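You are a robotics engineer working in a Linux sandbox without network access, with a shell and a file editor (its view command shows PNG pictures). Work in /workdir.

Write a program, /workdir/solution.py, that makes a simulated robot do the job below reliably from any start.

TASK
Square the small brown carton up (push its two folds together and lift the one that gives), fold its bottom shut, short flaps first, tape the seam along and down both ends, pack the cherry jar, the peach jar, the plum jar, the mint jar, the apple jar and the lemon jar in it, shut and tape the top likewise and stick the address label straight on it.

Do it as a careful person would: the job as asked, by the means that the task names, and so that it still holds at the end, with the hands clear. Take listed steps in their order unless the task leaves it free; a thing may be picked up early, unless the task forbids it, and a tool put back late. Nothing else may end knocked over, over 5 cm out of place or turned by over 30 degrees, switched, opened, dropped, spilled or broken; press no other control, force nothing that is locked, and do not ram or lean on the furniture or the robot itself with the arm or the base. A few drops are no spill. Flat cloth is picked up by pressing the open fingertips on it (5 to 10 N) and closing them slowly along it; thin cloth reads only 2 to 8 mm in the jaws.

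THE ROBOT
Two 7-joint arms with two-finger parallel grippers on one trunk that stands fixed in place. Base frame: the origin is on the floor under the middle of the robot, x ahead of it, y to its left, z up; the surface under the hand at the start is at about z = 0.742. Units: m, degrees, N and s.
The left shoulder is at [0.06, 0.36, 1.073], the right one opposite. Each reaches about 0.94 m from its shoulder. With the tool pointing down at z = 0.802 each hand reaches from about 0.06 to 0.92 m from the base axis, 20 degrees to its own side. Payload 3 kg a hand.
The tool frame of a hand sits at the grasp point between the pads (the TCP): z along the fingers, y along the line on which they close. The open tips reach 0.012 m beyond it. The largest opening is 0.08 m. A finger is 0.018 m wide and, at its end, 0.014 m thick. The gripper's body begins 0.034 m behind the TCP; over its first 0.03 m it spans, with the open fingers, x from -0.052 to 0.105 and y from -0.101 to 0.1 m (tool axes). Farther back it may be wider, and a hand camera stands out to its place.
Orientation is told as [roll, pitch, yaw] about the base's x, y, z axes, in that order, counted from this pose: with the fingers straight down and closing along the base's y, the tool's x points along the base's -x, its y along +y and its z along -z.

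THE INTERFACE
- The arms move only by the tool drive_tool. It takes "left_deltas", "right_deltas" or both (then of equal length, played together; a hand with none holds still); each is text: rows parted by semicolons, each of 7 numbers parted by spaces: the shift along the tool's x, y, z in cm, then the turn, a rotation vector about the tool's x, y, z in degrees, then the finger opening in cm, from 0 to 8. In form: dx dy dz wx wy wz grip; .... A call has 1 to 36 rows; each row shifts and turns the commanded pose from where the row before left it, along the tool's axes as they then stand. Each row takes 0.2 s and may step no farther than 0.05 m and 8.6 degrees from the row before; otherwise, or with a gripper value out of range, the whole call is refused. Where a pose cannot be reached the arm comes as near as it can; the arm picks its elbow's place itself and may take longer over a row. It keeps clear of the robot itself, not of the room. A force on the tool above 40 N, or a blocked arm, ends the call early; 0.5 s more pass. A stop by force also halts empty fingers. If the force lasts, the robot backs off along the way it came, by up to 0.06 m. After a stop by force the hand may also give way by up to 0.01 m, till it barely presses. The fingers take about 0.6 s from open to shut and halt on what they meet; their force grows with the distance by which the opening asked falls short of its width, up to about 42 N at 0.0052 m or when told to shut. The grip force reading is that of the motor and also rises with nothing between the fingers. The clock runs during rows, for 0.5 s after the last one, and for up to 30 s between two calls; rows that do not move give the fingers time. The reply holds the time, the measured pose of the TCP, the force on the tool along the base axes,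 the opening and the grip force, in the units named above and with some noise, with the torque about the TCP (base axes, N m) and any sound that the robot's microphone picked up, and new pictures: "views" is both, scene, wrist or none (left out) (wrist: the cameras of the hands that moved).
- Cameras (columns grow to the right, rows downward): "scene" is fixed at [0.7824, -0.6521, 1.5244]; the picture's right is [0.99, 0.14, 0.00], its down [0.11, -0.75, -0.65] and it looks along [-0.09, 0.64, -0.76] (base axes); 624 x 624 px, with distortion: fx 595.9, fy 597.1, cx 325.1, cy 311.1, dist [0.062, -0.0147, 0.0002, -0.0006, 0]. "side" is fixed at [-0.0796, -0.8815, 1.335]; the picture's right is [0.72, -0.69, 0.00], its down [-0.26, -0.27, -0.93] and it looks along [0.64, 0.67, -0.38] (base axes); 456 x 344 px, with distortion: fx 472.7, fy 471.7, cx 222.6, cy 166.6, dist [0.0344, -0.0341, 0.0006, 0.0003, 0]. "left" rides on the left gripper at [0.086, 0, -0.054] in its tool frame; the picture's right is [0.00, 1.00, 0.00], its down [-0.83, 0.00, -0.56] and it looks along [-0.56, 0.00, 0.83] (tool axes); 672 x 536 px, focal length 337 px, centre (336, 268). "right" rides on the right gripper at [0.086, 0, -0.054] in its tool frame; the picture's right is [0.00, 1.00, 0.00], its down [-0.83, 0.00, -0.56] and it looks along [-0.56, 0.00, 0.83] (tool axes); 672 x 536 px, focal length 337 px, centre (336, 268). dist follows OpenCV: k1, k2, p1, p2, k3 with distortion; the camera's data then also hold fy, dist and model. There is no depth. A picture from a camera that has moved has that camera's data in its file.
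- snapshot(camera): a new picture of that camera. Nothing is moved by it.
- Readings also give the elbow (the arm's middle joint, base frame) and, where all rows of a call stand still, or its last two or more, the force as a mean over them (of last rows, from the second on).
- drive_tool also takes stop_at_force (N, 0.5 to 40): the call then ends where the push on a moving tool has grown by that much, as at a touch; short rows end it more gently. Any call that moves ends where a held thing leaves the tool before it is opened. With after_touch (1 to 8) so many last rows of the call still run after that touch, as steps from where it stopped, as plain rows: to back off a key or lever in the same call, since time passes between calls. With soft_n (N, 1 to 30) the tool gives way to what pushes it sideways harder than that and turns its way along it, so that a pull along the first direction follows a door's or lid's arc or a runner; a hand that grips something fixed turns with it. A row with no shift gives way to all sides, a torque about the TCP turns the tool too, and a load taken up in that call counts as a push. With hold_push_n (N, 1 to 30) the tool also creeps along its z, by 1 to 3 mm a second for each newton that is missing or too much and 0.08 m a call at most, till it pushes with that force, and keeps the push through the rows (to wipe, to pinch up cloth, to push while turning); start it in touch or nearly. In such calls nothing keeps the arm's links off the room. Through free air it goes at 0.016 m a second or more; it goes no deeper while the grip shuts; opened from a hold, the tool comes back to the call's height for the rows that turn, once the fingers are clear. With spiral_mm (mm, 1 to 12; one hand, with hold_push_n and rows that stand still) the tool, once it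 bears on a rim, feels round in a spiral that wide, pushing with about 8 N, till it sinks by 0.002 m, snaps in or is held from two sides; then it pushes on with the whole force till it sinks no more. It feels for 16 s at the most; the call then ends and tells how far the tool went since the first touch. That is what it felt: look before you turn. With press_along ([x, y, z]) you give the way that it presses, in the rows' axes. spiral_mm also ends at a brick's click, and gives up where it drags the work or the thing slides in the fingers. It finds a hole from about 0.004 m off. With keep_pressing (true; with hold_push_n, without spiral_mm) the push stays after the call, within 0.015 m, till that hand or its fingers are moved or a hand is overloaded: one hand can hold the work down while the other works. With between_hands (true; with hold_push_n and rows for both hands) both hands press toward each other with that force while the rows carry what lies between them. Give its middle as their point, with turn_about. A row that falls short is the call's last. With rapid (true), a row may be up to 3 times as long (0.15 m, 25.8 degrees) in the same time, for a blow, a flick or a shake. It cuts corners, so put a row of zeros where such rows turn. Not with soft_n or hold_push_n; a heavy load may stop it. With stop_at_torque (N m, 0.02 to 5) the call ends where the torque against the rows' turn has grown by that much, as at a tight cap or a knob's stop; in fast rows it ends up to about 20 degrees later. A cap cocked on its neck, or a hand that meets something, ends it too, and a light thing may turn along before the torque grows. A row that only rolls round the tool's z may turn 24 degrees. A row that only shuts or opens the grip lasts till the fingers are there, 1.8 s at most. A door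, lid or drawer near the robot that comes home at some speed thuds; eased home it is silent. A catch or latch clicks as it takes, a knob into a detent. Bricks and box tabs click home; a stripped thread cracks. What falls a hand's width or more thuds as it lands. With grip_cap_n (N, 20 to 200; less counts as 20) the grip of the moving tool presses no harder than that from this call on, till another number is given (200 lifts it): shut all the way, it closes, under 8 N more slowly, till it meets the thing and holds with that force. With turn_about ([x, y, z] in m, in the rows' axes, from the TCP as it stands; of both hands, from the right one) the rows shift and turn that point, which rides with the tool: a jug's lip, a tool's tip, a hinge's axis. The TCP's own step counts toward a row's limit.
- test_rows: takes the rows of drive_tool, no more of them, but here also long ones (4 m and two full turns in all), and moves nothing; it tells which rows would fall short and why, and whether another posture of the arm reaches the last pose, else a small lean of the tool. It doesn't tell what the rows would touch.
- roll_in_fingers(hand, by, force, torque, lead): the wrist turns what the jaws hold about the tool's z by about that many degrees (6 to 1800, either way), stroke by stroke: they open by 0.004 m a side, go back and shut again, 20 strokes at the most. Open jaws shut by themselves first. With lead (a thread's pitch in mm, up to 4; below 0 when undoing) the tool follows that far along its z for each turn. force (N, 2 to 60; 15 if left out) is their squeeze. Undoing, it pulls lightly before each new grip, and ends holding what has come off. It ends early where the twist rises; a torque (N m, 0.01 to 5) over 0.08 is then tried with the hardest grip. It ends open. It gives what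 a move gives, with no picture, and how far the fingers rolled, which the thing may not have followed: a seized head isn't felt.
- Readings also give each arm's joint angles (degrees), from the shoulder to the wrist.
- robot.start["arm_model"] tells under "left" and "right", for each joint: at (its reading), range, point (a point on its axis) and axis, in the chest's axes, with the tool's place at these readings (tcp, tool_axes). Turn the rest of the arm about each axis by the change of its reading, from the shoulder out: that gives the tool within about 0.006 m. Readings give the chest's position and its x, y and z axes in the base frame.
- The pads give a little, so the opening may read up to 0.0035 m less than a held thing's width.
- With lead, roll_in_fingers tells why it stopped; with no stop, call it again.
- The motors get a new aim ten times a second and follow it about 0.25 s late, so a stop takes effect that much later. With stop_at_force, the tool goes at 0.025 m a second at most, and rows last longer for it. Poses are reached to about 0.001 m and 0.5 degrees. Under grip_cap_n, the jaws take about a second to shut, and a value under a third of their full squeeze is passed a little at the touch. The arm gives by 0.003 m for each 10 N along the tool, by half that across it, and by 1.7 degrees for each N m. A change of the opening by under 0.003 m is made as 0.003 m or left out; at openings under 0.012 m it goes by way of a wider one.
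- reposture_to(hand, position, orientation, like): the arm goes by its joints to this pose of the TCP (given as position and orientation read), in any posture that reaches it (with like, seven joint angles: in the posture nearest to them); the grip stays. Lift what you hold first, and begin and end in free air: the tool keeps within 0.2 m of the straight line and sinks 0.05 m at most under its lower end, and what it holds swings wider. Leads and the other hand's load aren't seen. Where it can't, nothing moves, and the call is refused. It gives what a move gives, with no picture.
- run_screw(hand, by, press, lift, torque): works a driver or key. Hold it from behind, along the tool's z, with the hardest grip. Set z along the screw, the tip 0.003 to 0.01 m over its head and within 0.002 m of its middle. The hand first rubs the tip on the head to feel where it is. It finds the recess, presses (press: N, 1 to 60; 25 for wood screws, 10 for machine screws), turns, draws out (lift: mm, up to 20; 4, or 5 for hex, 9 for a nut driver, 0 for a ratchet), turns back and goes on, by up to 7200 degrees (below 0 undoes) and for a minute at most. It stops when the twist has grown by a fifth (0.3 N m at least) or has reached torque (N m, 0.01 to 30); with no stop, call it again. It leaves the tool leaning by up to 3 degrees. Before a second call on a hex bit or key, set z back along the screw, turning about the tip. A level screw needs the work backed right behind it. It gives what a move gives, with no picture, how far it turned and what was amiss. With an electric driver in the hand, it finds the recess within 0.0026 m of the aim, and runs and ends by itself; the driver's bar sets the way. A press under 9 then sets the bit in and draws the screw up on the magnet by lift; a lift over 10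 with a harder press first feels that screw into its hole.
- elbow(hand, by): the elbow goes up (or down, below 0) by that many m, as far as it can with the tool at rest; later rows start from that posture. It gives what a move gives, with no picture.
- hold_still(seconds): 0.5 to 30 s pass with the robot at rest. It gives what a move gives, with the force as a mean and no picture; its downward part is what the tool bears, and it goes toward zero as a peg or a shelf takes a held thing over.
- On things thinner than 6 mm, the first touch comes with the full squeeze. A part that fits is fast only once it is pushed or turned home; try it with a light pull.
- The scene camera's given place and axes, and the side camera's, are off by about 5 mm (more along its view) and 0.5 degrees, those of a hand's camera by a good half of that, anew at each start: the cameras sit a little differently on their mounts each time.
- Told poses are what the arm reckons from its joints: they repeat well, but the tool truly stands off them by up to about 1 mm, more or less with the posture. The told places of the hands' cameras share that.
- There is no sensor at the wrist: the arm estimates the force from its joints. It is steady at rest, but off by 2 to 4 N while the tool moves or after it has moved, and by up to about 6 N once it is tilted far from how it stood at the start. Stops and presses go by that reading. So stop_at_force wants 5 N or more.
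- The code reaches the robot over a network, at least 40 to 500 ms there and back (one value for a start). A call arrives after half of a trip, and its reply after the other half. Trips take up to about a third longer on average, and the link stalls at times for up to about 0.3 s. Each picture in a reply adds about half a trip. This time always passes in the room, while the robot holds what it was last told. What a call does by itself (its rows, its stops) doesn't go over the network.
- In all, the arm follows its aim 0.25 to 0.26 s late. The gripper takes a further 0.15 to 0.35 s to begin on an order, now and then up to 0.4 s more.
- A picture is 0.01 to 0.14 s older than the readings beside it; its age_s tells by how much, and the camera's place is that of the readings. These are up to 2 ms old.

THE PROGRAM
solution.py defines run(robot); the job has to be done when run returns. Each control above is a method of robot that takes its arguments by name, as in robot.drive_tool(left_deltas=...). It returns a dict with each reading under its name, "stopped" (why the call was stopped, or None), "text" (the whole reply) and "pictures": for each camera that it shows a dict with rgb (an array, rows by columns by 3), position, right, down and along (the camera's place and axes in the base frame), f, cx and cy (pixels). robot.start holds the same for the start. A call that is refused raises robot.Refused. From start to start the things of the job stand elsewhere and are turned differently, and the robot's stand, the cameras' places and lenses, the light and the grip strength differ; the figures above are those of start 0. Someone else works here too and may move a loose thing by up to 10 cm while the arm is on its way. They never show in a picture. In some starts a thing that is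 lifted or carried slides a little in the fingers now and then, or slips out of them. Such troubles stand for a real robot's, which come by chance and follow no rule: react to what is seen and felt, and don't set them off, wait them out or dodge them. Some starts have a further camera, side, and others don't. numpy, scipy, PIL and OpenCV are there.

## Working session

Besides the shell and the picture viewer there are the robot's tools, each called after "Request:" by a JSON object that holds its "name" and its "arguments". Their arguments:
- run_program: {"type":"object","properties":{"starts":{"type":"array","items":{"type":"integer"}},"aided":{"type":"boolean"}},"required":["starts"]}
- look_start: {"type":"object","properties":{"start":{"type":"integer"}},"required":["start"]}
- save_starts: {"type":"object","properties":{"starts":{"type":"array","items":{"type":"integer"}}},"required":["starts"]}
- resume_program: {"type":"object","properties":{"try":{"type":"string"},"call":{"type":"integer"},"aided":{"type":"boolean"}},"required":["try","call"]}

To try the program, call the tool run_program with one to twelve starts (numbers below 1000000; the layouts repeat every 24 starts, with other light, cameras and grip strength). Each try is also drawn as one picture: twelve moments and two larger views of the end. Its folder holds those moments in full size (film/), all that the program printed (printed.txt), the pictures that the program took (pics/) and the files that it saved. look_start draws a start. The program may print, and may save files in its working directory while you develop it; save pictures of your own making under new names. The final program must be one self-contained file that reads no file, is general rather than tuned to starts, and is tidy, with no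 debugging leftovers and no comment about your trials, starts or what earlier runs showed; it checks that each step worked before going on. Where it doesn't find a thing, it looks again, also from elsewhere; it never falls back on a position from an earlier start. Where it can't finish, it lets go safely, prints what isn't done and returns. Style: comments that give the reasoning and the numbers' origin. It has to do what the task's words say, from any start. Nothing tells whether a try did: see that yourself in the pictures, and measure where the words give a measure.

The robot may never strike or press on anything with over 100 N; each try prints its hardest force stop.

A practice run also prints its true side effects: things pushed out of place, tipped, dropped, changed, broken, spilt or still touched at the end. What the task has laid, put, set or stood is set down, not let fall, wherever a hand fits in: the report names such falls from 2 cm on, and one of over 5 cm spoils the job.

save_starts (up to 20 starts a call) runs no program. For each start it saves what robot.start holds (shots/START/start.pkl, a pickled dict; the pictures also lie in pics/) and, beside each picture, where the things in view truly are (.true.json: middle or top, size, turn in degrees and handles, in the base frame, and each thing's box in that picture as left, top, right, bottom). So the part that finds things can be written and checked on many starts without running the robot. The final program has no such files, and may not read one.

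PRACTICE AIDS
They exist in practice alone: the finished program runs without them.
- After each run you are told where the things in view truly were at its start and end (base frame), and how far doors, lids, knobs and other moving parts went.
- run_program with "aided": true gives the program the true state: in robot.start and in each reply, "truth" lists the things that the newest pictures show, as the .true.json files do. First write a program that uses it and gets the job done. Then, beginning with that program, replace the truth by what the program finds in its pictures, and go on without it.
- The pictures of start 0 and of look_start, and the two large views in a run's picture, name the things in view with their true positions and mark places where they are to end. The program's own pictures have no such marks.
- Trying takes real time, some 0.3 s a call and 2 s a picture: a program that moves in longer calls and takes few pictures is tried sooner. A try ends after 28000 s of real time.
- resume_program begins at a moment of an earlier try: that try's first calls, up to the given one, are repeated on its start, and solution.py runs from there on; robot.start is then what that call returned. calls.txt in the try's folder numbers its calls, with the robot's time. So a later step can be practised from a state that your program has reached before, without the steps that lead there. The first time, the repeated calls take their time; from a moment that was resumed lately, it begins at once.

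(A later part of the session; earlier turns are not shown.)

```bash
cd /workdir; sed -n 1,480p src/f_job.py
```

```text
# ---------------------------------------------------------------- the job

# Survey stations: x, distance to each side, z, yaw (camera outward), roll (outward), pitch.
STATIONS = ((0.70, 0.225, 1.05, 0, 0, 0), (0.68, 0.225, 1.05, 0, 0, 22), (0.70, 0.27, 1.04, 90, 15, 0))
# Where the jars go, in the task's order: a, n, the hand's yaw and lean, and the side to which the jar is
# then pushed. The hand cannot reach the corners, and the middle ones go first, while there is room for it.
SLOTS = ((0, -0.027, -50, 0, 0), (0, 0.027, -50, 0, 0), (0.05, 0.015, 0, 5, 1),
         (0.05, -0.015, 0, 5, 0), (-0.05, -0.015, 180, 5, -1), (-0.05, 0.015, 180, 5, 0))
# Postures with the right hand at the carton's near end and the left one at its far end, the elbows apart.
NEAR_END, FAR_END = (0, 0, 35, 135, 15, 30, -6), (-5, 30, 30, 90, -5, 50, -130)
# With the elbow straight up, the left shoulder does not wind itself up to its stop while the gun goes round the carton.
GUN_ALOFT = (5, 14, 0, 95, 0, 90, -170)


class Job:
    def __init__(self, robot):
        self.arms, self.room = Arms(robot), Room()
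        self.flat, self.angle = None, 2.0  # the lying carton and how far it is open
        self.work = None                   # where it is to stand
        self.box, self.skew = None, 0.0    # the standing carton and how far it is out of square
        self.spread = (-85, -85)           # the angles at which its long flaps rest
        self.packed = []                   # the places of the jars in it
        self.gun_home = None               # where the tape gun lay, while it is away from there
        self.hold = None                   # how it sits in the fingers, while it is held

    def withdraw(self, *hands):
        """Up, and back to the hand's own side."""
        for hand in hands:
            self.arms.go(hand, self.arms.aim[hand].raised_to(0.98))
            y = min(self.work.origin[1] + 0.38 * SIDE[hand], self.room.wall - 0.22)
            self.arms.repose(hand, Pose((0.52, y, 1.07), DOWN, 8))

    def flank(self):
        """Both hands over the standing carton's sides, cameras outward. The one nearer its middle goes first."""
        box = self.box
        for hand in sorted(HANDS, key=lambda hand: abs(box.local(self.arms.aim[hand].place)[1])):
            self.arms.repose(hand, Pose(box.at(0, 0.14 * SIDE[hand], 0.16), box.down(-90 * SIDE[hand]), 8))

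    # ------------------------------------------------------------ finding things

    def survey(self):
        arms = self.arms
        views = [arms.view(hand, arms.reply["pictures"][hand]) for hand in HANDS]
        for hand in HANDS:  # the readings are rounded; from here on the aims are known exactly
            arms.repose(hand, arms.aim[hand], arms.reply[hand + "_joint angles"])
        # The carton lies where both hands reach; the stations are laid round it.
        middle = locate(views, lying_outline, cardness, TABLE, (0.69, 0.03, 0), (0.12, 0.15), 24)[0].origin[1]
        for shift in (vec(0, 0, 0), vec(-0.06, 0.03, 0.03), vec(0.02, -0.04, -0.03)):
            for x, across, z, yaw, roll, pitch in STATIONS:
                arms.both(lambda hand: [Pose(shift + (x, middle - 0.02 + SIDE[hand] * across, z),
                                             down(-SIDE[hand] * yaw, SIDE[hand] * roll, pitch), 8)], wait=1)
                views += arms.look(*HANDS)
            missing = self.read_room(views, middle)
            if not missing:
                return self.choose_work_place()
            views = views[-2 * len(STATIONS):]
        raise Trouble("not found: " + ", ".join(missing))

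    def read_room(self, views, middle):
        """Finds everything in the survey's pictures and returns what is missing."""
        room = self.room
        lids = name_jars(gather_lids(views, (0.76, middle), (0.25, 0.55)), list(JAR_TINTS))
        self.arms.mounts = fit_mounts([group for group in lids.values() if len(group) > 1])
        for view in views:
            view.remount(self.arms.mounts[view.hand])
        room.jars = {name: lid_place(group) for name, group in lids.items()}
        # The gun is looked for left of the carton, the label's feeder right of it and the leaflet behind it.
        fits = {"carton": locate(views, lying_outline, cardness, TABLE, (0.69, middle, 0), 0.13, 24),
                "tape gun": locate(views, gun_outline, redness, GUN_Z, (0.7, middle + 0.35, 0), 0.16, 36, *HANDLE_FIT),
                "label": locate(views, label_outline, whiteness, LABEL_Z, (0.78, middle - 0.36, 0), 0.19, 42),
                "leaflet": locate(views, leaflet_outline, greyness, TABLE, (0.87, middle, 0), (0.06, 0.1), 6)}
        self.flat, room.gun, room.label, room.leaflet = (frame for frame, _, _ in fits.values())
        room.front, right, room.wall = table_edges(views, middle)
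        room.right = min(right, room.label.origin[1] - 0.06)  # the feeder stands on the table
        return [name for name, (_, _, share) in fits.items() if share < 0.35] + [
            name + " jar" for name in JAR_TINTS if len(lids.get(name, ())) < 2]

    def choose_work_place(self):
        """At the table's edge and turned by 20 degrees, both arms get round the carton, the gun too.

        Of those places it takes the one nearest the middle that leaves the hands clear of gun and feeder.
        """
        def merit(box):
            poses = [fold_pose(box, hand, -88) + 0.025 * SIDE[hand] * box.left for hand in HANDS]
            poses += [clamp_pose(hand, box.at(-0.068, 0, 0.05), box.heading, 0, -0.025) for hand in HANDS]
            poses += [fold_pose(box, "right", 90), rim_pose(box, 0, -0.068, 38),
                      clamp_pose("right", box.origin + (0.07, 0, 0.084), 10, 90, -0.01)]
            free = min(self.room.room_for(pose, self.room.jars) for pose in poses)
            return min(free, 0.015) - 0.02 * abs(box.origin[1] - 0.02)

        places = [Frame(self.room.front + 0.068, y, 20, UPRIGHT) for y in np.arange(-0.01, 0.131, 0.01)]
        self.work = max(places, key=merit)

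    def find_lying(self, views, angles, spread):
        """Fits the lying carton, which is open by about one of these angles."""
        fits = [locate(views, lying_outline, cardness, TABLE, self.flat.pose, 0.12, 18, [angle], [spread])
                for angle in angles]
        flat, (angle,), share = max(fits, key=lambda fit: fit[2])
        if share > 0.4:
            self.flat, self.angle = flat, angle
        return share > 0.4

    def look_at_lying(self, angles, spread):
        """Both cameras look in from above the folds."""
        arms = self.arms
        for shift in (0, -0.05, 0.04):
            flat = self.flat
            arms.together({hand: [arms.aim[hand].raised_to(0.93)] for hand in HANDS})
            poses = {"left": Pose(flat.at(shift, 0.15, 0.24), flat.down(-90), 8),
                     "right": Pose(flat.at(shift, -0.17, 0.24), flat.down(0, 15), 8)}
            for hand in sorted(HANDS, key=lambda hand: abs(flat.local(arms.aim[hand].place)[1])):
                arms.repose(hand, poses[hand])
            arms.together({hand: [pose] for hand, pose in poses.items()})
            views = arms.look(*HANDS)
            self.room.notice_jars(views, flat.origin[:2], (0.22, 0.42))
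            if self.find_lying(views, angles, spread):
                return
        raise Trouble("the lying carton is not to be seen")

    def find_box(self, views, flaps):
        """Fits the standing carton, its long flaps at about these angles. Returns their angles, or None."""
        skew, spread = (0, 0.1) if max(flaps) > 60 else (self.skew, 3)  # shut flaps hold it square
        box, (*angles, skew), share = locate(views, top_outline, cardness, self.box.origin[2], self.box.pose, 0.12, 15,
                                             [*flaps, skew], [8, 8, spread])
        if share < 0.4:
            return None
        self.box, self.skew = box, skew
        return angles

    def side_views(self, failure, hands=HANDS, lift=0.0):
        """The hands' cameras look in from the sides, from another place each time that they are asked."""
        for a, h in ((0, 0.15), (-0.04, 0.2), (0.04, 0.18)):
            box = self.box
            self.arms.together({hand: [Pose(box.at(a, 0.13 * SIDE[hand], h + lift), box.down(-90 * SIDE[hand]), 8)]
                                for hand in hands}, wait=1)
            yield self.arms.look(*hands)
        raise Trouble(failure)

    def look_at_box(self, flaps, hands=HANDS):
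        looks = self.side_views("the standing carton is not to be seen", hands)
        return next(filter(None, (self.find_box(views, flaps) for views in looks)))

    def look_at_open_box(self, lean):
        """Makes sure that the carton stands square, with its flaps up. From high up the fingers hide none of them."""
        self.flank()
        for views in self.side_views("the carton is not seen to stand open and square", lift=0.08):
            box, (_, skew), share = locate(views, rim_outline, cardness, self.box.origin[2], self.box.pose, 0.12, 21,
                                           [lean, 0], [4, 5])
            if share > 0.65 and abs(skew) < 8:
                self.box = box
                return

    # ------------------------------------------------------------ jars

    def hand_for(self, name):
        return "left" if self.room.jars[name][1] > self.work.origin[1] else "right"

    def keep_out(self):
        """Where the carton or the hands will come down to a jar's height before the jars are packed."""
        if self.room.carton:
            return []
        zones = [(self.work, (-0.165, 0.165), (-0.09, 0.09)), (self.work, (-0.115, 0.125), (-0.16, 0.16)),
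                 (self.work, (-0.09, -0.045), (-0.195, 0.195)),  # the cameras, when the carton is turned over
                 (self.room.gun, *OVER_HANDLE)]
        if self.box is None:
            zones += [(self.flat, (-FLAT_DEPTH, FLAT_DEPTH), (-FOLD, FOLD)),
                      (self.flat, (-0.101, 0.101), (0, FOLD + 0.08)),             # the left hand's body
                      (self.flat, (-0.025, 0.025), (-FOLD - 0.1, FOLD + 0.165))]  # its camera, and the right hand
        return zones

    def in_the_way(self, lid, margin=0.006):
        return any(outside(lid, *zone) < JAR_R + margin for zone in self.keep_out())

    def packable(self, hand, name, lid):
        return all(self.room.jar_grip(hand, name, lid, [PACK_GRIP], [lean]) for lean in (0, 5))

    def must_move(self, name):
        """Whether a jar can be taken and is in the way, or has a better place where an upright hand gets at it."""
        hand, lid = self.hand_for(name), self.room.jars[name]
        if not self.in_the_way(lid) and self.packable(hand, name, lid):
            return False
        grip = self.room.any_grip(hand, name, *PARKING)
        return bool(grip and self.free_spot(hand, name, *grip[1:3], self.in_the_way(lid)))

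    def clear_the_table(self):
        """Near jars go first, which makes room for a hand that leans over to the far ones."""
        jars = self.room.jars
        for _ in range(2 * len(JAR_TINTS)):
            name = next(filter(self.must_move, sorted(jars, key=lambda name: jars[name][0])), None)
            if not name:
                break
            self.carry(name, self.set_aside)
        if any(self.in_the_way(lid, 0) for lid in jars.values()):
            raise Trouble("the jars cannot be cleared away")

    def carry(self, name, errand, *details):
        """Runs an errand with a jar and tells whether it got there. One that slips out is found and stood up."""
        arms, hand = self.arms, self.hand_for(name)
        if arms.aim[other(hand)].place[2] < 1.05:
            self.withdraw(other(hand))
        with suppress(Slipped):
            errand(hand, name, *details)
            return True
        for _ in range(4):
            fallen = self.look_below(hand, name)
            if not fallen:
                return False
            with suppress(Slipped):
                self.stand_up(hand, name, fallen)
        raise Trouble(f"the {name} jar does not get back on its foot")

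    def look_below(self, hand, name):
        """Finds a jar that has left the hand. Returns its Frame if it lies on its side."""
        arms, views, sightings = self.arms, [], []
        below = self.room.jars[name] = vec(*arms.aim[hand].place[:2], TABLE + JAR_H)
        arms.go(hand, arms.aim[hand].raised_to(TRANSIT), arms.aim[hand].raised_to(TRANSIT + 0.05).opened(8))
        for yaw in (0, -90, 20, -60):
            arms.repose(hand, Pose((min(below[0], 0.75), below[1], TRANSIT + 0.08), down(yaw * SIDE[hand]), 8))
            views += arms.look(hand)
            if name in self.room.notice_jars(views[-1:], below[:2], 0.2, self.is_packed):
                # A lying jar's label can pass for a lid, but not at the same place from two sides.
                if any(norm(self.room.jars[name] - place) < 0.004 for place in sightings):
                    return None
                sightings.append(self.room.jars[name])
        fallen = find_fallen_jar(views, name, below, 0.2)
        if self.room.in_carton(fallen.origin) if fallen else not sightings:
            raise Trouble(f"the {name} jar slipped out and is lost or out of reach")
        return fallen

    def stand_up(self, hand, name, fallen):
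        """Lays a fallen jar where there is room, grips it anew leaning toward its lid, and leans the other way.

        The hand keeps off the table up to 31 degrees. That is enough: a jar settles upright from a tilt of up to 39.
        """
        arms, over = self.arms, vec(*fallen.at(0.006, 0)[:2], TABLE + JAR_H)
        lying, tilted = -0.027, -0.011  # the TCP against a standing jar's lid, when the jar touches the table
        # Jaws that stand nearly across the jar turn it into line.
        twists = TWISTS[abs(sin(bearing(hand, over) - SIDE[hand] * TWISTS - fallen.heading)) < sin(16)]
        grip = self.room.jar_grip(hand, name, over, [lying], (0, -10, 10), twists=twists)
        if not grip:
            raise Trouble(f"the {name} jar lies where there is no room for the hand")
        yaw, lean, *_ = grip
        toward_lid = -31 * np.sign(cos(yaw - fallen.heading))
        pose = upright_grip(over + lying * Z, yaw, lean, JAR_OPEN + 0.4)
        self.swing_to(hand, pose.raised_to(TRANSIT).place, yaw, lean)
        arms.go(hand, pose + 0.06 * Z, pose + 0.025 * Z, step=0.02)
        arms.creep(hand, pose)
        for setting in ((lean, lying, toward_lid), (-toward_lid, tilted, -toward_lid)):
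            arms.set_grip(hand, 0, grip_cap_n=200)
            if not self.holds_jar(hand):
                return arms.set_grip(hand, JAR_OPEN)
            self.set_down(hand, name, *setting)

    def free_spot(self, hand, name, lean, height, at_need):
        """The free place nearest the table's front on the hand's side and the yaw to set a jar down there, or None.

        At need it may be one from which the jar has to be moved once more before it is packed.
        """
        room, side = self.room, SIDE[hand]
        leftmost = room.wall - 0.1 - 0.2 * sin(abs(lean))  # the hand's body and its wrist swing round as it turns
        spots = [vec(x, y, TABLE + JAR_H) for x in np.arange(room.front + 0.045, 0.82, 0.01)
                 for y in np.arange(room.right + 0.04, leftmost, 0.01) if side * (y - self.work.origin[1]) > 0]
        spots.sort(key=lambda spot: spot[0] + 0.4 * side * spot[1])
        spots = [spot for spot in spots if not self.in_the_way(spot, 0.012)]
        for space, final in [(0.022, True), (0.012, True)] + [(0.008, False)] * at_need:
            for spot in spots:
                if room.clearance(spot + circle(JAR_R, 12) - JAR_H * Z, [name]) > space:
                    grip = room.jar_grip(hand, name, spot, [height], [lean])
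                    if grip and (not final or self.packable(hand, name, spot)):
                        return spot, grip[0]
        return None

    def swing_to(self, hand, place, yaw, lean, **options):
        """Moves an upright hand, turning it the way round that its last joint allows."""
        start = self.arms.aim[hand]
        goal = upright_grip(place, yaw, lean, start.grip)
        twist = yaw_of(hand, goal) - yaw_of(hand, start)
        halfway = Pose((start.place + goal.place) / 2, turn(Z, -twist / 2) @ goal.axes, start.grip)
        self.arms.go(hand, *([halfway] if abs(twist) > 90 else []), goal, **options)

    def take_jar(self, hand, name, heights, leans):
        """Looks at the jar from close above, grips it and lifts it. Returns the grip's lean and height."""
        arms, room = self.arms, self.room
        arms.go(hand, arms.aim[hand].raised_to(TRANSIT).opened(JAR_OPEN))
        hover = 0.06
        for _ in range(8):
            lid = room.jars[name]
            grip = room.any_grip(hand, name, heights, leans)
            if not grip:
                raise Cramped(f"no way to grip the {name} jar")
            yaw, lean, height, way_out = grip
            self.swing_to(hand, vec(*lid[:2], TRANSIT) + way_out, yaw, lean)
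            arms.go(hand, upright_grip(lid + hover * Z + way_out, yaw, lean, JAR_OPEN), step=0.03, wait=1)
            seen = room.notice_jars(arms.look(hand), lid[:2], 0.14, self.is_packed)
            moved = norm(room.jars[name] - lid) > 0.008
            if name in seen and hover < 0.15 and not moved:
                pose = upright_grip(room.jars[name] + height * Z, yaw, lean, JAR_OPEN)
                with suppress(Trouble):  # a finger that meets the lid stops the hand
                    arms.go(hand, pose.raised_to(lid[2] + 0.025) + way_out, pose + way_out, pose, step=0.012, wait=1)
                    arms.set_grip(hand, 0, grip_cap_n=200)
                    if self.holds_jar(hand):
                        drawn = pose.opened(0) + 0.003 * Z
                        arms.go(hand, drawn, drawn + way_out, drawn + way_out + 0.017 * Z, step=0.01)
                    if self.holds_jar(hand):
                        return lean, height
                with suppress(Trouble):
                    arms.go(hand, arms.aim[hand].opened(JAR_OPEN))
                    clear = pose + way_out
                    arms.go(hand, clear.raised_to(arms.aim[hand].place[2] + 0.004), clear + 0.05 * Z, step=0.012)
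                leans = [each for each in leans if each != lean] or leans
            hover = 0.06 if name in seen else min(hover + 0.08, 0.25)  # from higher up it sees more
            arms.go(hand, arms.aim[hand].raised_to(TRANSIT))
        raise Cramped(f"the {name} jar cannot be picked up")

    def holds_jar(self, hand):
        return abs(self.arms.opening(hand) - 2 * JAR_R) < 0.006

    def is_packed(self, place):
        return any(norm(self.box.local(place)[:2] - slot) < 0.025 for slot in self.packed)

    def set_aside(self, hand, name):
        lean, height = self.take_jar(hand, name, *PARKING)
        self.set_down(hand, name, lean, height, lean)
        self.arms.go(hand, self.arms.aim[hand].raised_to(TRANSIT), step=0.025)

    def set_down(self, hand, name, lean, height, lean_after):
        """Lowers the held jar onto a free place. The hand stays round it, open."""
        arms = self.arms
        found = self.free_spot(hand, name, lean_after, height, True)
        if not found:
            raise Trouble(f"no room for the {name} jar")
        spot, yaw = found
        # The jar's foot passes over the feeder, or over the spread flaps.
        carry = (UPRIGHT + 0.03 if self.room.carton else LABEL_Z + 0.015) + JAR_H + height
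        arms.go(hand, arms.aim[hand].raised_to(carry), step=0.03)
        self.swing_to(hand, vec(*spot[:2], carry), yaw, lean, step=0.03)
        pose = upright_grip(spot + height * Z, yaw, lean, 0)
        arms.go(hand, pose + 0.02 * Z, pose + 0.01 * Z, step=0.02)
        arms.creep(hand, pose)
        arms.set_grip(hand, JAR_OPEN)
        arms.go(hand, upright_grip(pose.place, yaw, lean_after, JAR_OPEN), swing=5)
        self.room.jars[name] = spot

    # ------------------------------------------------------------ squaring up

    def square_up(self):
        """Pushes the folds together and lifts the right one, whose hinge lies higher, till the walls stand upright."""
        # The fingers' edges are set at the two hinges; a carton that stays flat is tried a little higher or lower.
        for left, right in ((0.0034, 0.0095), (0.0027, 0.0085), (0.0042, 0.0105), (0.0027, 0.0105)):
            for _ in range(3):
                self.clear_the_table()
                self.look_at_lying([self.angle], 0.1 if self.angle < 5 else 6)
                if not any(map(self.in_the_way, self.room.jars.values())):
                    break
            risen = True
            with suppress(Trouble):  # after a stop by force the cameras tell how far it got
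                risen = self.open_by_folds({"left": left, "right": right})
            apart = 0.02 * self.flat.left
            self.arms.both(lambda hand: [self.arms.aim[hand] + SIDE[hand] * apart + 0.005 * Z], step=0.006)
            if risen:
                self.look_at_lying(range(4, 45, 8), 4)
                if self.angle > 18:
                    return
        raise Trouble("the carton stays flat")

    def open_by_folds(self, heights):
        arms, flat = self.arms, self.flat

        def follow(angles, push, **options):
            poses = [squeeze_poses(flat, angle, push(angle), heights) for angle in angles]
            arms.both(lambda hand: [pose[hand] for pose in poses], wait=1, **options)

        beside = squeeze_poses(flat, 2, -0.015, heights)
        arms.both(lambda hand: [beside[hand].raised_to(0.9), beside[hand] + 0.015 * Z], step=0.03)
        follow([2], lambda angle: -0.015, step=0.004)
        follow([2], lambda angle: 0.012, step=0.004)  # about 22 N

        def push(angle):
            return np.interp(angle, [8, 20, 40], [0.012, 0.006, 0.002])

        follow(range(4, 35, 2), push, step=0.01)
        # If the walls have risen, the folds are now 0.345 m apart; a carton that lifts like a plank keeps its 0.36.
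        span = norm(arms.reading("left").world(vec(-0.009, 0, TIP)) - arms.reading("right").world(vec(0, -0.04, TIP)))
        opened = span < 0.351
        if opened:
            follow([*range(36, 50, 2), *range(50, 58), *range(58, 93, 2)], push, step=0.01)  # at 54 it meets the lump
            follow([92], lambda angle: -0.012, step=0.003)  # the hook gets off the wall's top before it sinks
            follow(range(89, 19, -3), lambda angle: -0.012, step=0.02)
        else:
            follow(range(32, 1, -3), push, step=0.01)
        return opened

    def stand_bottom_up(self):
        """Stands the carton on its top flaps and opens it past square, since its creases spring back by 48 degrees."""
        arms, flat = self.arms, self.flat
        self.withdraw("right")
        # The upper wall's bottom flap is pinched in line with the carton's balance point.
        offset = -HALF_W * cos(self.angle)
        crease = flat.at(-WALL_H / 2, FOLD - HALF_L + offset, 0.0055 + 2 * HALF_W * sin(self.angle))

        def carrying(place, dip, grip=0):
            return Pose(place, flat.down(-90, PINCH_TWIST, dip - 90), grip)

        # The hand dips by 25 degrees to keep its body off the table. The carton gives way by 6 mm as the flap bends up.
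        pinch = carrying(crease + (PINCH - 0.006) * (Z * sin(20) - flat.along * cos(20)), 25, 8)
        ready = pinch - 0.05 * flat.along
        arms.repose("left", carrying(ready.place + 0.14 * Z, 90))
        arms.go("left", carrying(ready.place + 0.1 * Z, 50, 8), ready + 0.03 * Z, ready)
        arms.go("left", pinch, step=0.015, wait=1)
        self.pinch_flap("left")

        def hanging(dip):
            """The carton is above the jars by the time that it swings out of the place where it lay."""
            free = np.interp(dip, [25, 64], [0.015, JAR_H + 0.012])
            hangs = (PINCH + WALL_H + FLAP) * sin(dip) + 0.09 * cos(dip)
            return carrying(vec(*pinch.place[:2], TABLE + free + hangs), dip)

        box = Frame(*self.work.pose, BOTTOM_UP)
        angle = 39  # it was opened to 88, and off its side its weight no longer holds it shut
        stand = shear_pose(box, "left", angle, offset, 0)
        arms.go("left", *map(hanging, range(25, 91, 13)), stand + (JAR_H + 0.016) * Z, stand + 0.02 * Z,
                step=0.025, swing=6)
        arms.go("left", stand - 0.003 * Z, step=0.004, wait=2)
        reach = np.clip(arms.reading("left").place[2] - BOTTOM_UP, PINCH - 0.004, PINCH + 0.01)
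        self.box = box

        offsets = {"left": offset, "right": -0.02}  # away from the sharp corner, where a finger would not fit in

        def shear(angles, lean=22, hands=HANDS, **options):
            arms.together({hand: [shear_pose(box, hand, each, offsets[hand], lean, reach) for each in angles]
                           for hand in hands}, **options)

        shear([angle], 10, ["left"], swing=5)  # any more and the stiff crease would tip the carton
        pinch = shear_pose(box, "right", angle, offsets["right"], 14, reach).opened(6.6)
        arms.repose("right", pinch + 0.08 * Z - 0.03 * box.left)
        arms.go("right", pinch + 0.045 * Z, pinch, step=0.015, wait=1)
        self.pinch_flap("right")
        # The corners stop at 135 degrees; then the flaps begin to twist the fingers open.
        shear(np.linspace(angle, 128, 20), wait=1)
        pinched = sum(map(arms.opening, HANDS))
        for each in range(137, 153, 3):
            shear([each], wait=2)
            if sum(map(arms.opening, HANDS)) > pinched + 0.001:
                break
        shear([each], wait=25)  # the set grows for some seconds
        shear(np.linspace(each, 88, 13))
        shear([88], lean=18, wait=1)
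        for hand in ("right", "left"):
            arms.set_grip(hand, 4)
        arms.both(lambda hand: [arms.aim[hand] + 0.07 * Z + 0.04 * SIDE[hand] * box.left], step=0.025)

    def pinch_flap(self, hand):
        self.arms.set_grip(hand, 0, grip_cap_n=25)
        if not 0.0015 < self.arms.opening(hand) < 0.012:
            raise Trouble("the fingers missed the flap")

    # ------------------------------------------------------------ folding

    def splay(self, lean):
        """Bends the long flaps, which now lean out by lean, to 150 degrees. From there they spring back to level."""
        self.look_at_open_box(lean)
        arms, box = self.arms, self.box
        arms.make_fists()
        arms.both(lambda hand: [splay_pose(box, hand, 12) + 0.06 * Z, splay_pose(box, hand, 12)], step=0.025)
        arms.both(lambda hand: [splay_pose(box, hand, angle) for angle in range(0, -151, -10)], wait=8)
        arms.both(lambda hand: [splay_pose(box, hand, angle) for angle in range(-135, -59, 15)]
                  + [splay_pose(box, hand, -60) + 0.08 * Z])
        self.spread = self.look_at_box((-85, -85))
        if max(self.spread) > -60:
            raise Trouble("a long flap does not stay out of the way")

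    def crease_short_flaps(self, deepest):
        """Overbends both at once, so that the carton stays put, and tells whether they gave. They spring back to 60."""
        arms, creasing, gave = self.arms, partial(crease_pose, self.box, self.skew), False
        arms.repose("right", creasing("right", -24) + 0.1 * Z, NEAR_END)
        arms.repose("left", creasing("left", -24) + 0.1 * Z, FAR_END)
        arms.make_fists()
        with suppress(Jolted):  # in a carton that is pushed askew they jam on the walls; let go, it springs back
```

```bash
cd /workdir; sed -n 480,960p src/f_job.py
```

```text
        with suppress(Jolted):  # in a carton that is pushed askew they jam on the walls; let go, it springs back
            arms.both(lambda hand: [creasing(hand, -24) + 0.05 * Z, creasing(hand, -24)], step=0.025)
            arms.both(lambda hand: [creasing(hand, angle) for angle in np.linspace(0, deepest, 12)], wait=12)
            arms.both(lambda hand: [creasing(hand, angle) for angle in (*range(deepest, 30, -15), 30)])
            gave = True
        arms.both(lambda hand: [arms.aim[hand] + 0.1 * Z])
        self.spread = self.look_at_box(self.spread)
        return gave

    def fold_shut(self, deepest):
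        """Short flaps first, then the long ones. The right hand is left holding both of these down."""
        if not any(self.crease_short_flaps(deepest) for _ in range(3)):
            raise Trouble("the short flaps do not fold")

        # The right fingers hold both short flaps down on the wall's edge, which also anchors the carton.
        arms, box = self.arms, self.box
        hold = rim_pose(box, 0, -0.079, 10)
        arms.together({"left": [Pose(box.at(-0.02, 0.2, 0.15), box.down(-90, -30), 8)], "right": [hold + 0.1 * Z]})
        arms.go("right", hold + 0.05 * Z, hold + 0.004 * Z, step=0.015, wait=2)
        arms.press("right", -Z, 0.006)
        self.fold_long_flap("left", self.spread[0], 0.006)
        arms.go("right", hold + 0.05 * Z - 0.02 * box.left)
        _, rest = self.look_at_box((90, self.spread[1]), ["right"])

        # Now the left hand is the anchor. It stands up on its pads meanwhile, or the carton would tip.
        box = self.box
        anchor = [rim_pose(box, -0.025, 0.04, lean) - 0.006 * Z for lean in (40, 30, 20, 10)]
        arms.go("left", *anchor, swing=5)
        self.fold_long_flap("right", rest, 0.003)
        arms.go("left", *anchor[::-1], swing=5)
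        # The right hand turns about its near finger till the far one lies on the left flap, and frees the left hand.
        pressing, pivot = arms.aim["right"], box.at(-0.012, 0.05 - HALF_W, CARD / 2)
        twisted = pressing.turned(turn(Z, 33), pivot)
        arms.go("right", *[pressing.turned(turn(Z, angle) @ turn(box.left, -3), pivot) for angle in (0, 8, 16, 24, 33)])
        arms.creep("right", twisted, twisted - 0.0065 * Z, swing=1)
        shut = fold_pose(box, "left", 90)
        arms.go("left", shut + 0.01 * box.left + 0.015 * Z, shut + 0.12 * box.left + 0.08 * Z)
        if min(self.look_at_box((90, 90), ["left"])) < 72:
            raise Trouble("the long flaps are not shut")

    def fold_long_flap(self, hand, rest, press):
        box = self.box
        beside = fold_pose(box, hand, rest) + 0.025 * SIDE[hand] * box.left
        self.arms.go(hand, beside + 0.06 * Z, beside)
        self.arms.go(hand, *[fold_pose(box, hand, angle) for angle in np.linspace(rest, 76, 17)])
        # At 90 degrees the flap lands hard on the short ones.
        self.arms.creep(hand, fold_pose(box, hand, 83), fold_pose(box, hand, 90), fold_pose(box, hand, 90) - press * Z)

    # ------------------------------------------------------------ taping

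    def find_gun(self, views, share):
        """Tells whether it is seen to lie where it was last. One that has fallen may point any way."""
        gun, _, found = locate(views, gun_outline, redness, GUN_Z, self.room.gun.pose, 0.2, 180, *HANDLE_FIT)
        if found < share or not hub_is_up(views, gun):
            return False
        gun.heading = (gun.heading + 180) % 360 - 180
        stays, self.room.gun = norm(gun.origin - self.room.gun.origin) < 0.015, gun
        return stays

    def grip_gun(self):
        """Finds the gun, makes sure from close above that it still lies there, and grips its handle."""
        arms, room = self.arms, self.room
        for shift in (0, -0.04, 0.02, -0.02, 0.04, 0):
            views = []
            for a, n, yaw in ((0.04, -0.05, -90), (0.05, 0, -180)):
                arms.repose("left", Pose(room.gun.at(a + shift, n, 0.21), room.gun.down(yaw), 8))
                views += arms.look("left")
            if not self.find_gun(views, 0.5):
                continue
            arms.go("left", gun_pose(room.gun).opened(8) + 0.08 * Z, step=0.03, wait=1)
            if self.find_gun(arms.look("left"), 0.7):
                pose = gun_pose(room.gun).opened(5)
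                with suppress(Trouble):  # a finger that meets the handle stops the hand
                    arms.go("left", pose + 0.05 * Z, pose + 0.02 * Z, step=0.015)
                    arms.go("left", pose + 0.006 * Z, step=0.005)
                    arms.creep("left", pose)
                    arms.set_grip("left", 0, grip_cap_n=200)
                    if abs(arms.opening("left") - GUN_HANDLE) < 0.004:
                        return
            arms.go("left", arms.aim["left"].opened(5), gun_pose(room.gun).opened(5) + 0.2 * Z, step=0.025)
        raise Cramped("the tape gun cannot be picked up")

    def over_gun(self):
        """Between the gun's place and the carton, where the wrist has room to turn it."""
        return Pose((0.62, self.box.origin[1] + 0.25, 1.1), turn(Y, 35) @ gun_pose(self.gun_home).axes, 0)

    def carry_gun(self, errand):
        """Tries an errand till it succeeds. For that the gun is picked up as need be, also where it has fallen."""
        arms, holding = self.arms, self.arms.aim["right"]
        for _ in range(5):
            try:
                if not self.hold:
                    self.grip_gun()
                    self.gun_home, self.hold = self.gun_home or self.room.gun, GunHold(hub_rim(arms.picture("left")))
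                    arms.shift("left", 0.02 * Z, step=0.01)
                    arms.shift("left", 0.18 * Z, step=0.03)
                    arms.repose("left", self.over_gun(), GUN_ALOFT)
                if errand():
                    return
            except Slipped:
                self.hold, self.room.gun = None, Frame(*arms.aim["left"].place[:2], self.gun_home.heading, GUN_Z)
                arms.go("right", holding, step=CREEP)
                arms.go("left", arms.aim["left"].opened(8).raised_to(1.0))
        raise Trouble("the tape gun does not stay in the fingers")

    def bring_gun(self):
        """Nose down to the near end. If it has turned in the fingers, it is laid back to be taken anew."""
        self.arms.go("left", self.hold.pose(self.box, -0.128, 0.06, 90, 0.08))
        seated = np.median(abs(hub_rim(self.arms.picture("left")) - self.hold.rim)) < 15  # pixels: 4 degrees or 3 mm
        if not seated:
            self.put_gun_back()
        return seated

    def put_gun_back(self):
        """It comes down from high up, because its nose may hang low."""
        arms, home = self.arms, gun_pose(self.gun_home) - self.hold.slid * self.gun_home.along
        arms.go("left", arms.aim["left"].raised_to(1.08), self.over_gun())
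        arms.repose("left", home + 0.2 * Z)
        arms.go("left", home + 0.02 * Z, step=0.015)
        arms.go("left", home, step=0.006, wait=2)
        arms.set_grip("left", 5)
        self.room.gun, self.gun_home, self.hold = self.gun_home, None, None
        arms.shift("left", 0.2 * Z)
        return True

    def roll(self, *path, **options):
        """Leads the gun's roller through points (a, h, pitch)."""
        self.arms.go("left", *[self.hold.pose(self.box, *point) for point in path], **options)

    def pin_carton(self):
        """The right hand holds it by the top of its wall, beside the seam, with about 20 N."""
        arms, hold = self.arms, rim_pose(self.box, 0, -0.068, 38)
        arms.go("right", arms.aim["right"] + 0.02 * Z, hold + 0.025 * Z, hold + 0.006 * Z, step=0.02, wait=1)
        arms.creep("right", hold - 0.0075 * Z)

    def roll_on_wall(self, a, heights, pitch, force):
        """From a, the roller goes in to the end wall and along it. Returns where it touched and whether tape stuck.

        Tape that sticks is heard to rip off the roll. That takes some 4 N at the roller, which is all that
        a grip of 25 N can give through so long a lever. So a weak hand is turned askew on the handle:
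        its fingers then wedge it, with a leverage that grows by 3 % for each degree.
        """
        arms, hold, inward = self.arms, self.hold, -np.sign(a)

        def lag():
            return -inward * arms.lag("left", hold.roller) @ self.box.along

        def wanted():
            """The arm gives by about 0.27 mm for each newton, and by 1.7 degrees for each newton metre."""
            return force * (0.00027 + np.radians(1.7) * (arms.aim["left"].axes @ hold.roller)[2] ** 2)

        self.roll((a, heights[0], pitch), step=0.004, wait=2)
        free = lag()
        touch, aim = a + inward * np.array(arms.press("left", inward * self.box.along, wanted(), hold.roller))
        # Each newton at the roller takes 6 N of grip, or 10 degrees.
        hold.askew = -inward * np.clip(10 * (force - arms.reply["left_grip_force"] / 6.2), 0, 18)
        self.roll((aim, heights[0], pitch), swing=1.5, wait=1)
        arms.sounds = ""
        for h in heights[1:]:
            aim += inward * np.clip(wanted() + free - lag(), -0.001, 0.0015)
            self.roll((aim, h, pitch), step=0.005, wait=1)
        return touch, "rip" in arms.sounds

    def lay_strip(self, force):
        """Up the near wall, along the seam and down the far wall, where the blade cuts the tape."""
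        arms, hold, roll = self.arms, self.hold, self.roll
        end, heights = HALF_L + CARD / 2 + ROLLER_R, np.linspace(-0.011, -TAIL, 5)
        for more in (0, 0.5, 1):
            roll((-end - 0.02, 0.03, 90), (-end - 0.02, -TAIL, 74))
            near, stuck = self.roll_on_wall(-end - 0.012, heights[::-1], 74, force + more)
            # Eased off, the fingers pull the handle straight; it has then rocked out by its width times the angle.
            hold.slid, hold.askew = hold.slid + GUN_HANDLE * sin(abs(hold.askew)), 0
            roll((near, heights[0], 74), step=0.005, wait=3)
            # Under load the roller locks on the edge, so it is eased round it.
            roll((near + 0.003, 0.001, 78), (near + 0.005, 0.009, 85), (near + 0.011, 0.015, 92),
                 (near + 0.021, 0.018, 100), step=0.008, swing=4, wait=2)
            if stuck:
                break
        else:
            raise Trouble("the tape does not take")
        top = 0.018 - arms.press("left", -Z, 0.003, hold.roller)[1]
        roll((near + 0.044, top, 100), step=0.008, wait=1)
        self.pin_carton()  # the tape now holds the flaps
        # The gun tips back on the way: below 135 degrees its blade would cut the tape at the far wall.
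        # The leaflet allows no more than 143, and each degree takes 3 mm of the arm's reach.
        far = near + 2 * end
        back = np.clip(141 + spare_reach("left", hold.pose(self.box, far + 0.012, -TAIL, 143)) / 0.003, 137, 143)
        roll((0, top, 104), (0.046, top, 118), (far - 0.029, top, back), step=0.012, swing=5)
        roll((far - 0.016, top - 0.001, back), (far - 0.004, top, back), (far + 0.006, 0.004, back), step=0.005)
        wall, _ = self.roll_on_wall(far + 0.009, heights, back, force)
        # Tipped forward, the blade meets the tape. The roller eases off and goes on a little, which keeps that taut.
        arms.sounds = ""
        for k, pitch in enumerate(range(137, 116, -4)):
            roll((wall - 0.002 + 0.001 * k, -TAIL - 0.002 * (k + 1), pitch), swing=2, wait=2)
            if "snap" in arms.sounds or norm(arms.lag("left")) > 0.006:  # or the gun's frame bears on the carton
                break
        roll((wall + 0.012, -TAIL, pitch), (wall + 0.014, 0.04, 115), step=0.02)
        roll((0.05, 0.08, 90, 0.1))

    def taped(self):
        """Looks at both ends, and tells whether tape covers the seam and runs down each of them."""
        arms, box = self.arms, self.box
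        arms.shift("right", 0.1 * Z)
        self.flank()
        if min(self.look_at_box((90, 90))) < 72:
            raise Trouble("the tape does not hold the flaps")
        box = self.box
        arms.repose("right", Pose(box.at(-0.14, -0.01, 0.11), box.down(0, 10), 8), NEAR_END)
        arms.repose("left", Pose(box.at(0.14, 0.01, 0.11), box.down(-180, -10), 8), FAR_END)
        far, near = arms.look(*HANDS)
        self.flank()
        seam, end = [(a, CARD / 2) for a in np.linspace(-0.1, 0.1, 11)], HALF_L + CARD / 2
        depths = (-0.01, -0.018, -0.026, -0.034)  # the other strip's tails may reach up to here
        found = [tape_contrast([far, near], box, seam), tape_contrast([near], box, [(-end, h) for h in depths]),
                 tape_contrast([far], box, [(end, h) for h in depths])]
        return all((contrasts > 0.1).mean() > 0.7 for contrasts in found)  # tape gives 0.3, bare card 0

    def tape(self):
        for again in (0, 1):
            if again:
                self.arms.go("right", rim_pose(self.box, 0, -0.068, 38) + 0.08 * Z)
                self.pin_carton()
            self.carry_gun(self.bring_gun)
            self.lay_strip(5.2 + again)
            with suppress(Cramped):  # if it has fallen badly, the job goes on as far as it can without it
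                self.carry_gun(self.put_gun_back)
            if self.taped():
                return
        raise Trouble("the tape does not cover the seam and both ends")

    # ------------------------------------------------------------ turning over

    def turn_over(self):
        """Both hands lay the carton on its far end; then the left one lifts it upright by a flap."""
        arms, box, work = self.arms, self.box, self.work
        # The hands clamp it near the end that comes up, so that they stay high over the table.
        start, heading = box.at(-0.068, 0, -0.024), 10
        lying = vec(work.origin[0] + 0.07, work.origin[1], TABLE + HALF_L + CARD / 2 + 0.068)
        rim = FLAP + WALL_H - 0.023  # from the clamp to the open flaps' edges

        def clamp(*stages, **options):
            arms.both(lambda hand: [clamp_pose(hand, *stage) for stage in stages], **options)

        for hand, like in (("left", (15, 25, 0, 125, 120, 70, -160)), ("right", (-10, 45, 20, 90, 65, 85, -130))):
            arms.repose(hand, clamp_pose(hand, start + 0.15 * Z, box.heading, 0, -0.04), like)
        clamp((start, box.heading, 0, -0.025), (start, box.heading, 0, -0.008), step=0.025)
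        clamp((start, box.heading, 0, 0.005), step=0.003, wait=2)  # about 9 N
        arc = []
        for roll in np.linspace(0, 90, 13):
            place = start + (lying - start) * roll / 90
            place[2] = TABLE + 0.02 + (lying[2] - TABLE) * sin(roll) + rim * cos(roll)
            arc.append((place, box.heading + (heading - box.heading) * roll / 90, roll, 0.005))
        clamp(*arc, step=0.02)
        clamp((lying, heading, 90, 0.005), step=0.005, wait=2)
        clamp((lying, heading, 90, -0.006), step=0.004)
        clamp((lying + 0.02 * Z, heading, 90, -0.03), (lying + 0.12 * Z, heading, 90, -0.05))
        self.withdraw("right")

        def carrying(place, yaw, roll, grip=0):
            return Pose(place, turn(Z, yaw) @ down(180, 0, roll - 90), grip)

        ahead = turn(Z, heading)
        pinch = carrying(lying + ahead @ vec(0.022 - rim, HALF_W, -0.058), heading, 0, 4)
        arms.repose("left", Pose((0.48, work.origin[1] + 0.18, 1.08), down(-90), 4))
        arms.repose("left", pinch + ahead @ vec(-0.08, 0.02, 0.12), (50, 32, 0, 135, -120, 85, -14))
        arms.go("left", pinch - 0.05 * ahead[:, 0], pinch, step=0.02, wait=1)
        self.pinch_flap("left")
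        stand, arc = work.at(0.01, HALF_W, FLAP - 0.022), []
        for roll in np.linspace(0, 90, 13):
            place = pinch.place + (stand - pinch.place) * roll / 90
            place[2] = TABLE + 0.025 + (pinch.place[2] - TABLE) * cos(roll) + (stand[2] - TABLE) * sin(roll)
            arc.append(carrying(place, heading + (work.heading - heading) * roll / 90, roll))
        arms.go("left", *arc, step=0.02)
        arms.go("left", carrying(stand, work.heading, 90), step=0.006, wait=2)
        arms.set_grip("left", 3)
        arms.shift("left", 0.1 * Z)
        self.box = work

    # ------------------------------------------------------------ packing

    def pack(self):
        self.room.carton = self.box
        for name, slot in zip(JAR_TINTS, SLOTS):
            hand = self.hand_for(name)
            self.get_in(name, slot)
            self.shove_carton(hand, 0)
        self.flank()
        views = []
        for pair in self.side_views("not all the jars are seen to stand in the carton"):
            views += pair
            self.spread = self.find_box(pair, self.spread) or self.spread
            lids = gather_lids(views, self.box.origin[:2], 0.13, TABLE + 1.5 * CARD + JAR_H)
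            if sum(self.room.in_carton(lid_place(group)) for group in lids) >= len(SLOTS):
                self.room.carton = None
                return

    def get_in(self, name, slot):
        for _ in range(5):
            with suppress(Cramped):
                if self.carry(name, self.pack_jar, *slot):
                    return
                continue
            try:  # it was moved to where only a leaning hand gets it,
                self.carry(name, self.set_aside)
            except Cramped:  # or under a flap, so the carton gives way by a flap's width
                self.shove_carton(self.hand_for(name), -FLAP * SIDE[self.hand_for(name)])
        raise Trouble(f"the {name} jar does not get into the carton")

    def shove_carton(self, hand, offset):
        """Draws the open carton sideways by the inside of a long wall, till it stands that far left of its place."""
        arms, box = self.arms, self.box
        way, yaw = offset - self.work.local(box.origin)[1], box.heading + SLOTS[0][2]
        if abs(way) < 0.025:
            return
        # In line with its balance point it does not turn. It weighs about as much as half a jar.
        a = sum(a for a, _ in self.packed) / (len(self.packed) + 0.5)
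        wall = box.at(a, 0, -0.005) + np.sign(way) * box.axes @ vec(-0.006, HALF_W - 0.019, 0)  # the fingers' corner
        shift = way * self.work.left
        path = box.at(0, 0, -0.005), wall, wall + shift, box.at(0, 0, 0.01) + shift, box.at(0, 0, 0.11) + shift
        arms.go(hand, arms.aim[hand].raised_to(TRANSIT).opened(0))
        self.swing_to(hand, box.at(0, 0, 0.11), yaw, 0)
        arms.go(hand, *[upright_grip(place, yaw, 0, 0) for place in path], step=0.008)
        self.box = Frame(*(box.origin + shift)[:2], box.heading, box.origin[2])
        self.flank()
        self.spread = self.look_at_box(self.spread)
        self.room.carton = self.box

    def pack_jar(self, hand, name, a, n, yaw, lean, push):
        arms, side = self.arms, SIDE[hand]
        self.take_jar(hand, name, [PACK_GRIP], [lean])
        del self.room.jars[name]
        box = self.box
        yaw += box.heading

        def at(a, n, h, grip=0):
            return upright_grip(box.at(a, n, h), yaw, lean, grip)

        # The jar comes in from the side, between the short flaps. At the ends the floor is two cards thick.
        low = TABLE + (2 * CARD if a else CARD) + JAR_H + PACK_GRIP - UPRIGHT
        arms.go(hand, arms.aim[hand].raised_to(TRANSIT), step=0.03)
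        self.swing_to(hand, box.at(0.9 * a, 0.17 * side, 0.11), yaw, lean)
        arms.go(hand, at(0.9 * a, n, 0.11), at(a, n, 0.06), wait=1)
        arms.go(hand, at(a, n, low + 0.006), step=0.012, wait=1)
        arms.go(hand, at(a, n, low), step=0.003, wait=2)
        if not self.holds_jar(hand):
            raise Slipped(name)
        arms.set_grip(hand, 5.4)
        arms.shift(hand, 0.025 * Z, step=0.012)
        if push:
            arms.go(hand, at(a, n - 0.045 * push, low + 0.025), at(a, n - 0.045 * push, low), step=0.012, wait=1)
            arms.go(hand, at(a, 0.0115 * push, low), step=0.005, wait=2)
            arms.go(hand, at(a, 0.005 * push, low), at(a, 0.005 * push, low + 0.03), step=0.015)
        self.packed.append(vec(a, 0.048 * push if push else n))
        arms.go(hand, at(0.8 * a, 0, 0.11, JAR_OPEN))

    # ------------------------------------------------------------ the label

    def take_label(self):
        arms, room = self.arms, self.room
        for shift in (0, -0.04, 0.02, -0.02):
            label = room.label
            arms.repose("right", Pose(label.at(shift - 0.07, 0, 0.17), label.down(), 8))
            label, _, share = locate(arms.look("right"), label_outline, whiteness, LABEL_Z, label.pose, 0.12, 21)
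            if share < 0.6:
                continue
            room.label = label
            # Its near end sticks out of the feeder. It is pinched a little above its plane, so as not to lever it.
            # Without a slant the wrist would not bend far enough for a feeder that is turned to the left.
            slant = np.clip(label.heading - bearing("right", label.origin) - 5, 0, 20)
            pinch = label_pose(label.at(LABEL_BITE - LABEL_L / 2, 0, 0.004), label.heading, slant, 3)
            arms.repose("right", pinch - 0.06 * label.along + 0.12 * Z, (-70, 70, 63, 122, -150, 36, 0))
            arms.go("right", pinch - 0.04 * label.along, pinch, step=0.02, wait=1)
            arms.set_grip("right", 1.4)
            arms.set_grip("right", 0, grip_cap_n=25)
            arms.shift("right", 0.02 * Z, step=0.005)
            arms.shift("right", 0.04 * Z + 0.01 * label.along, step=0.008)
            arms.shift("right", 0.07 * Z + 0.01 * label.along, step=0.015)
            return slant
        raise Trouble("the label is not to be seen")

    def lay_label(self, slant):
        arms, box, free = self.arms, self.box, LABEL_L - LABEL_BITE

        def laying(h, back=0.0, grip=0):
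            """The label hangs at 46 degrees. Its far end lands first, and the hand sinks round that end."""
            chord = free - np.interp(h, [0.018, 0.05], [0.0025, 0.0005])
            a = LABEL_L / 2 - np.sqrt(chord ** 2 - min(h, 0.07) ** 2)
            return label_pose(box.at(a - back, LABEL_N, CARD / 2 + h), box.heading, slant, grip)

        arms.go("right", laying(0.13), laying(0.09), step=0.03, wait=2)
        arms.go("right", *map(laying, (0.07, 0.06, 0.05, 0.04, 0.03, 0.024, 0.019)), step=0.006, wait=1)
        # The glue holds on to the lower finger, which is therefore drawn out slowly, along the label.
        arms.set_grip("right", 1.2)
        arms.go("right", laying(0.019, 0.035, 1.2), step=0.004, wait=1)
        arms.go("right", label_pose(box.at(-0.12, LABEL_N, 0.14), box.heading, slant, 1.2))

    def dab_label(self):
        """From the middle outward, with about 10 N. Rubbing would drag the carton along."""
        arms, box = self.arms, self.box

        def dabbing(a, h, grip):
            return Pose(box.at(a, LABEL_N, CARD / 2 + TIP + h), box.down(), grip)

        heights = (0.012, *np.arange(0.005, -0.004, -CREEP), -0.003, -0.003, 0.012, 0.012)
        arms.repose("right", dabbing(0, 0.15, 0))
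        for grip in (0, 4):
            arms.go("right", dabbing(0, 0.02, grip), wait=2)
            arms.go("right", *[dabbing(0.016 * place, h, grip) for place in (0, 1, 2, 3, -1, -2, -3) for h in heights])
        arms.shift("right", 0.1 * Z)

    def stick_label(self):
        """A label that is not on the carton afterwards may have stayed on its feeder, and is looked for there."""
        for _ in range(3):
            self.withdraw("left")
            with suppress(Slipped):
                self.lay_label(self.take_label())
                self.dab_label()
            self.arms.go("right", self.arms.aim["right"].raised_to(0.98).opened(8))
            self.flank()
            self.look_at_box((90, 90))
            label, _, share = locate(self.arms.look(*HANDS), label_outline, whiteness, UPRIGHT + CARD / 2,
                                     (*self.box.at(0, LABEL_N)[:2], self.box.heading), 0.04, 21)
            if share > 0.5:
                self.withdraw(*HANDS)
                if abs(label.heading - self.box.heading) > 5:
                    raise Trouble("the label does not lie straight")
                return
        raise Trouble("the label does not get onto the carton")

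    # ------------------------------------------------------------ all of it

    def steps(self):
        return [("find the things", self.survey),
                ("square the carton up", self.square_up),
                ("stand it bottom up", self.stand_bottom_up),
                ("spread the long bottom flaps", lambda: self.splay(11)),  # the pinching has bent them
                ("fold the bottom shut", lambda: self.fold_shut(112)),
                ("tape the bottom", self.tape),
                ("turn the carton over", self.turn_over),
                ("spread the long top flaps", lambda: self.splay(0)),
                ("pack the jars", self.pack),
                ("fold the top shut", lambda: self.fold_shut(106)),  # the jars stop the short flaps sooner
                ("tape the top", self.tape),
                ("stick the label on", self.stick_label)]

    def let_go(self):
        """Lays the gun back, lowers whatever else is held till it bears on something, and takes the hands away."""
        arms, failures = self.arms, (Trouble, self.arms.robot.Refused)
        for hand in HANDS:
            arms.aim[hand] = arms.reading(hand).opened(arms.aim[hand].grip)
        if self.hold and arms.opening("left") > GUN_HANDLE / 2:
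            with suppress(*failures):
                arms.shift("left", -0.1 * arms.aim["left"].axes @ self.hold.roller, step=0.005)  # 2 cm off the carton
            with suppress(*failures):
                self.put_gun_back()
        holding = [hand for hand in HANDS if arms.aim[hand].grip == 0 and arms.opening(hand) > 0.0015]
        with suppress(*failures):
            if holding:
                drop = min(arms.aim[hand].place[2] for hand in holding) - TABLE - 0.03
                arms.together({hand: [arms.aim[hand] - drop * Z] for hand in holding}, step=0.01, stop_at_force=6)
        for hand in HANDS:
            with suppress(*failures):
                arms.set_grip(hand, min(100 * arms.opening(hand) + 1.2, 8))
                arms.go(hand, arms.aim[hand].raised_to(1.05), step=0.015)


def run(robot):
    job = Job(robot)
    steps = job.steps()
    for index, (name, step) in enumerate(steps):
        try:
            step()
        except (Trouble, robot.Refused) as trouble:
            job.let_go()
            print(f"Stopped: {trouble}. Not done: {'; '.join(name for name, _ in steps[index:])}.")
            return
    print("The carton is packed, taped and labelled.")
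    if job.gun_home:
        print("Not done: the tape gun slipped out and could not be laid back in its place.")
```

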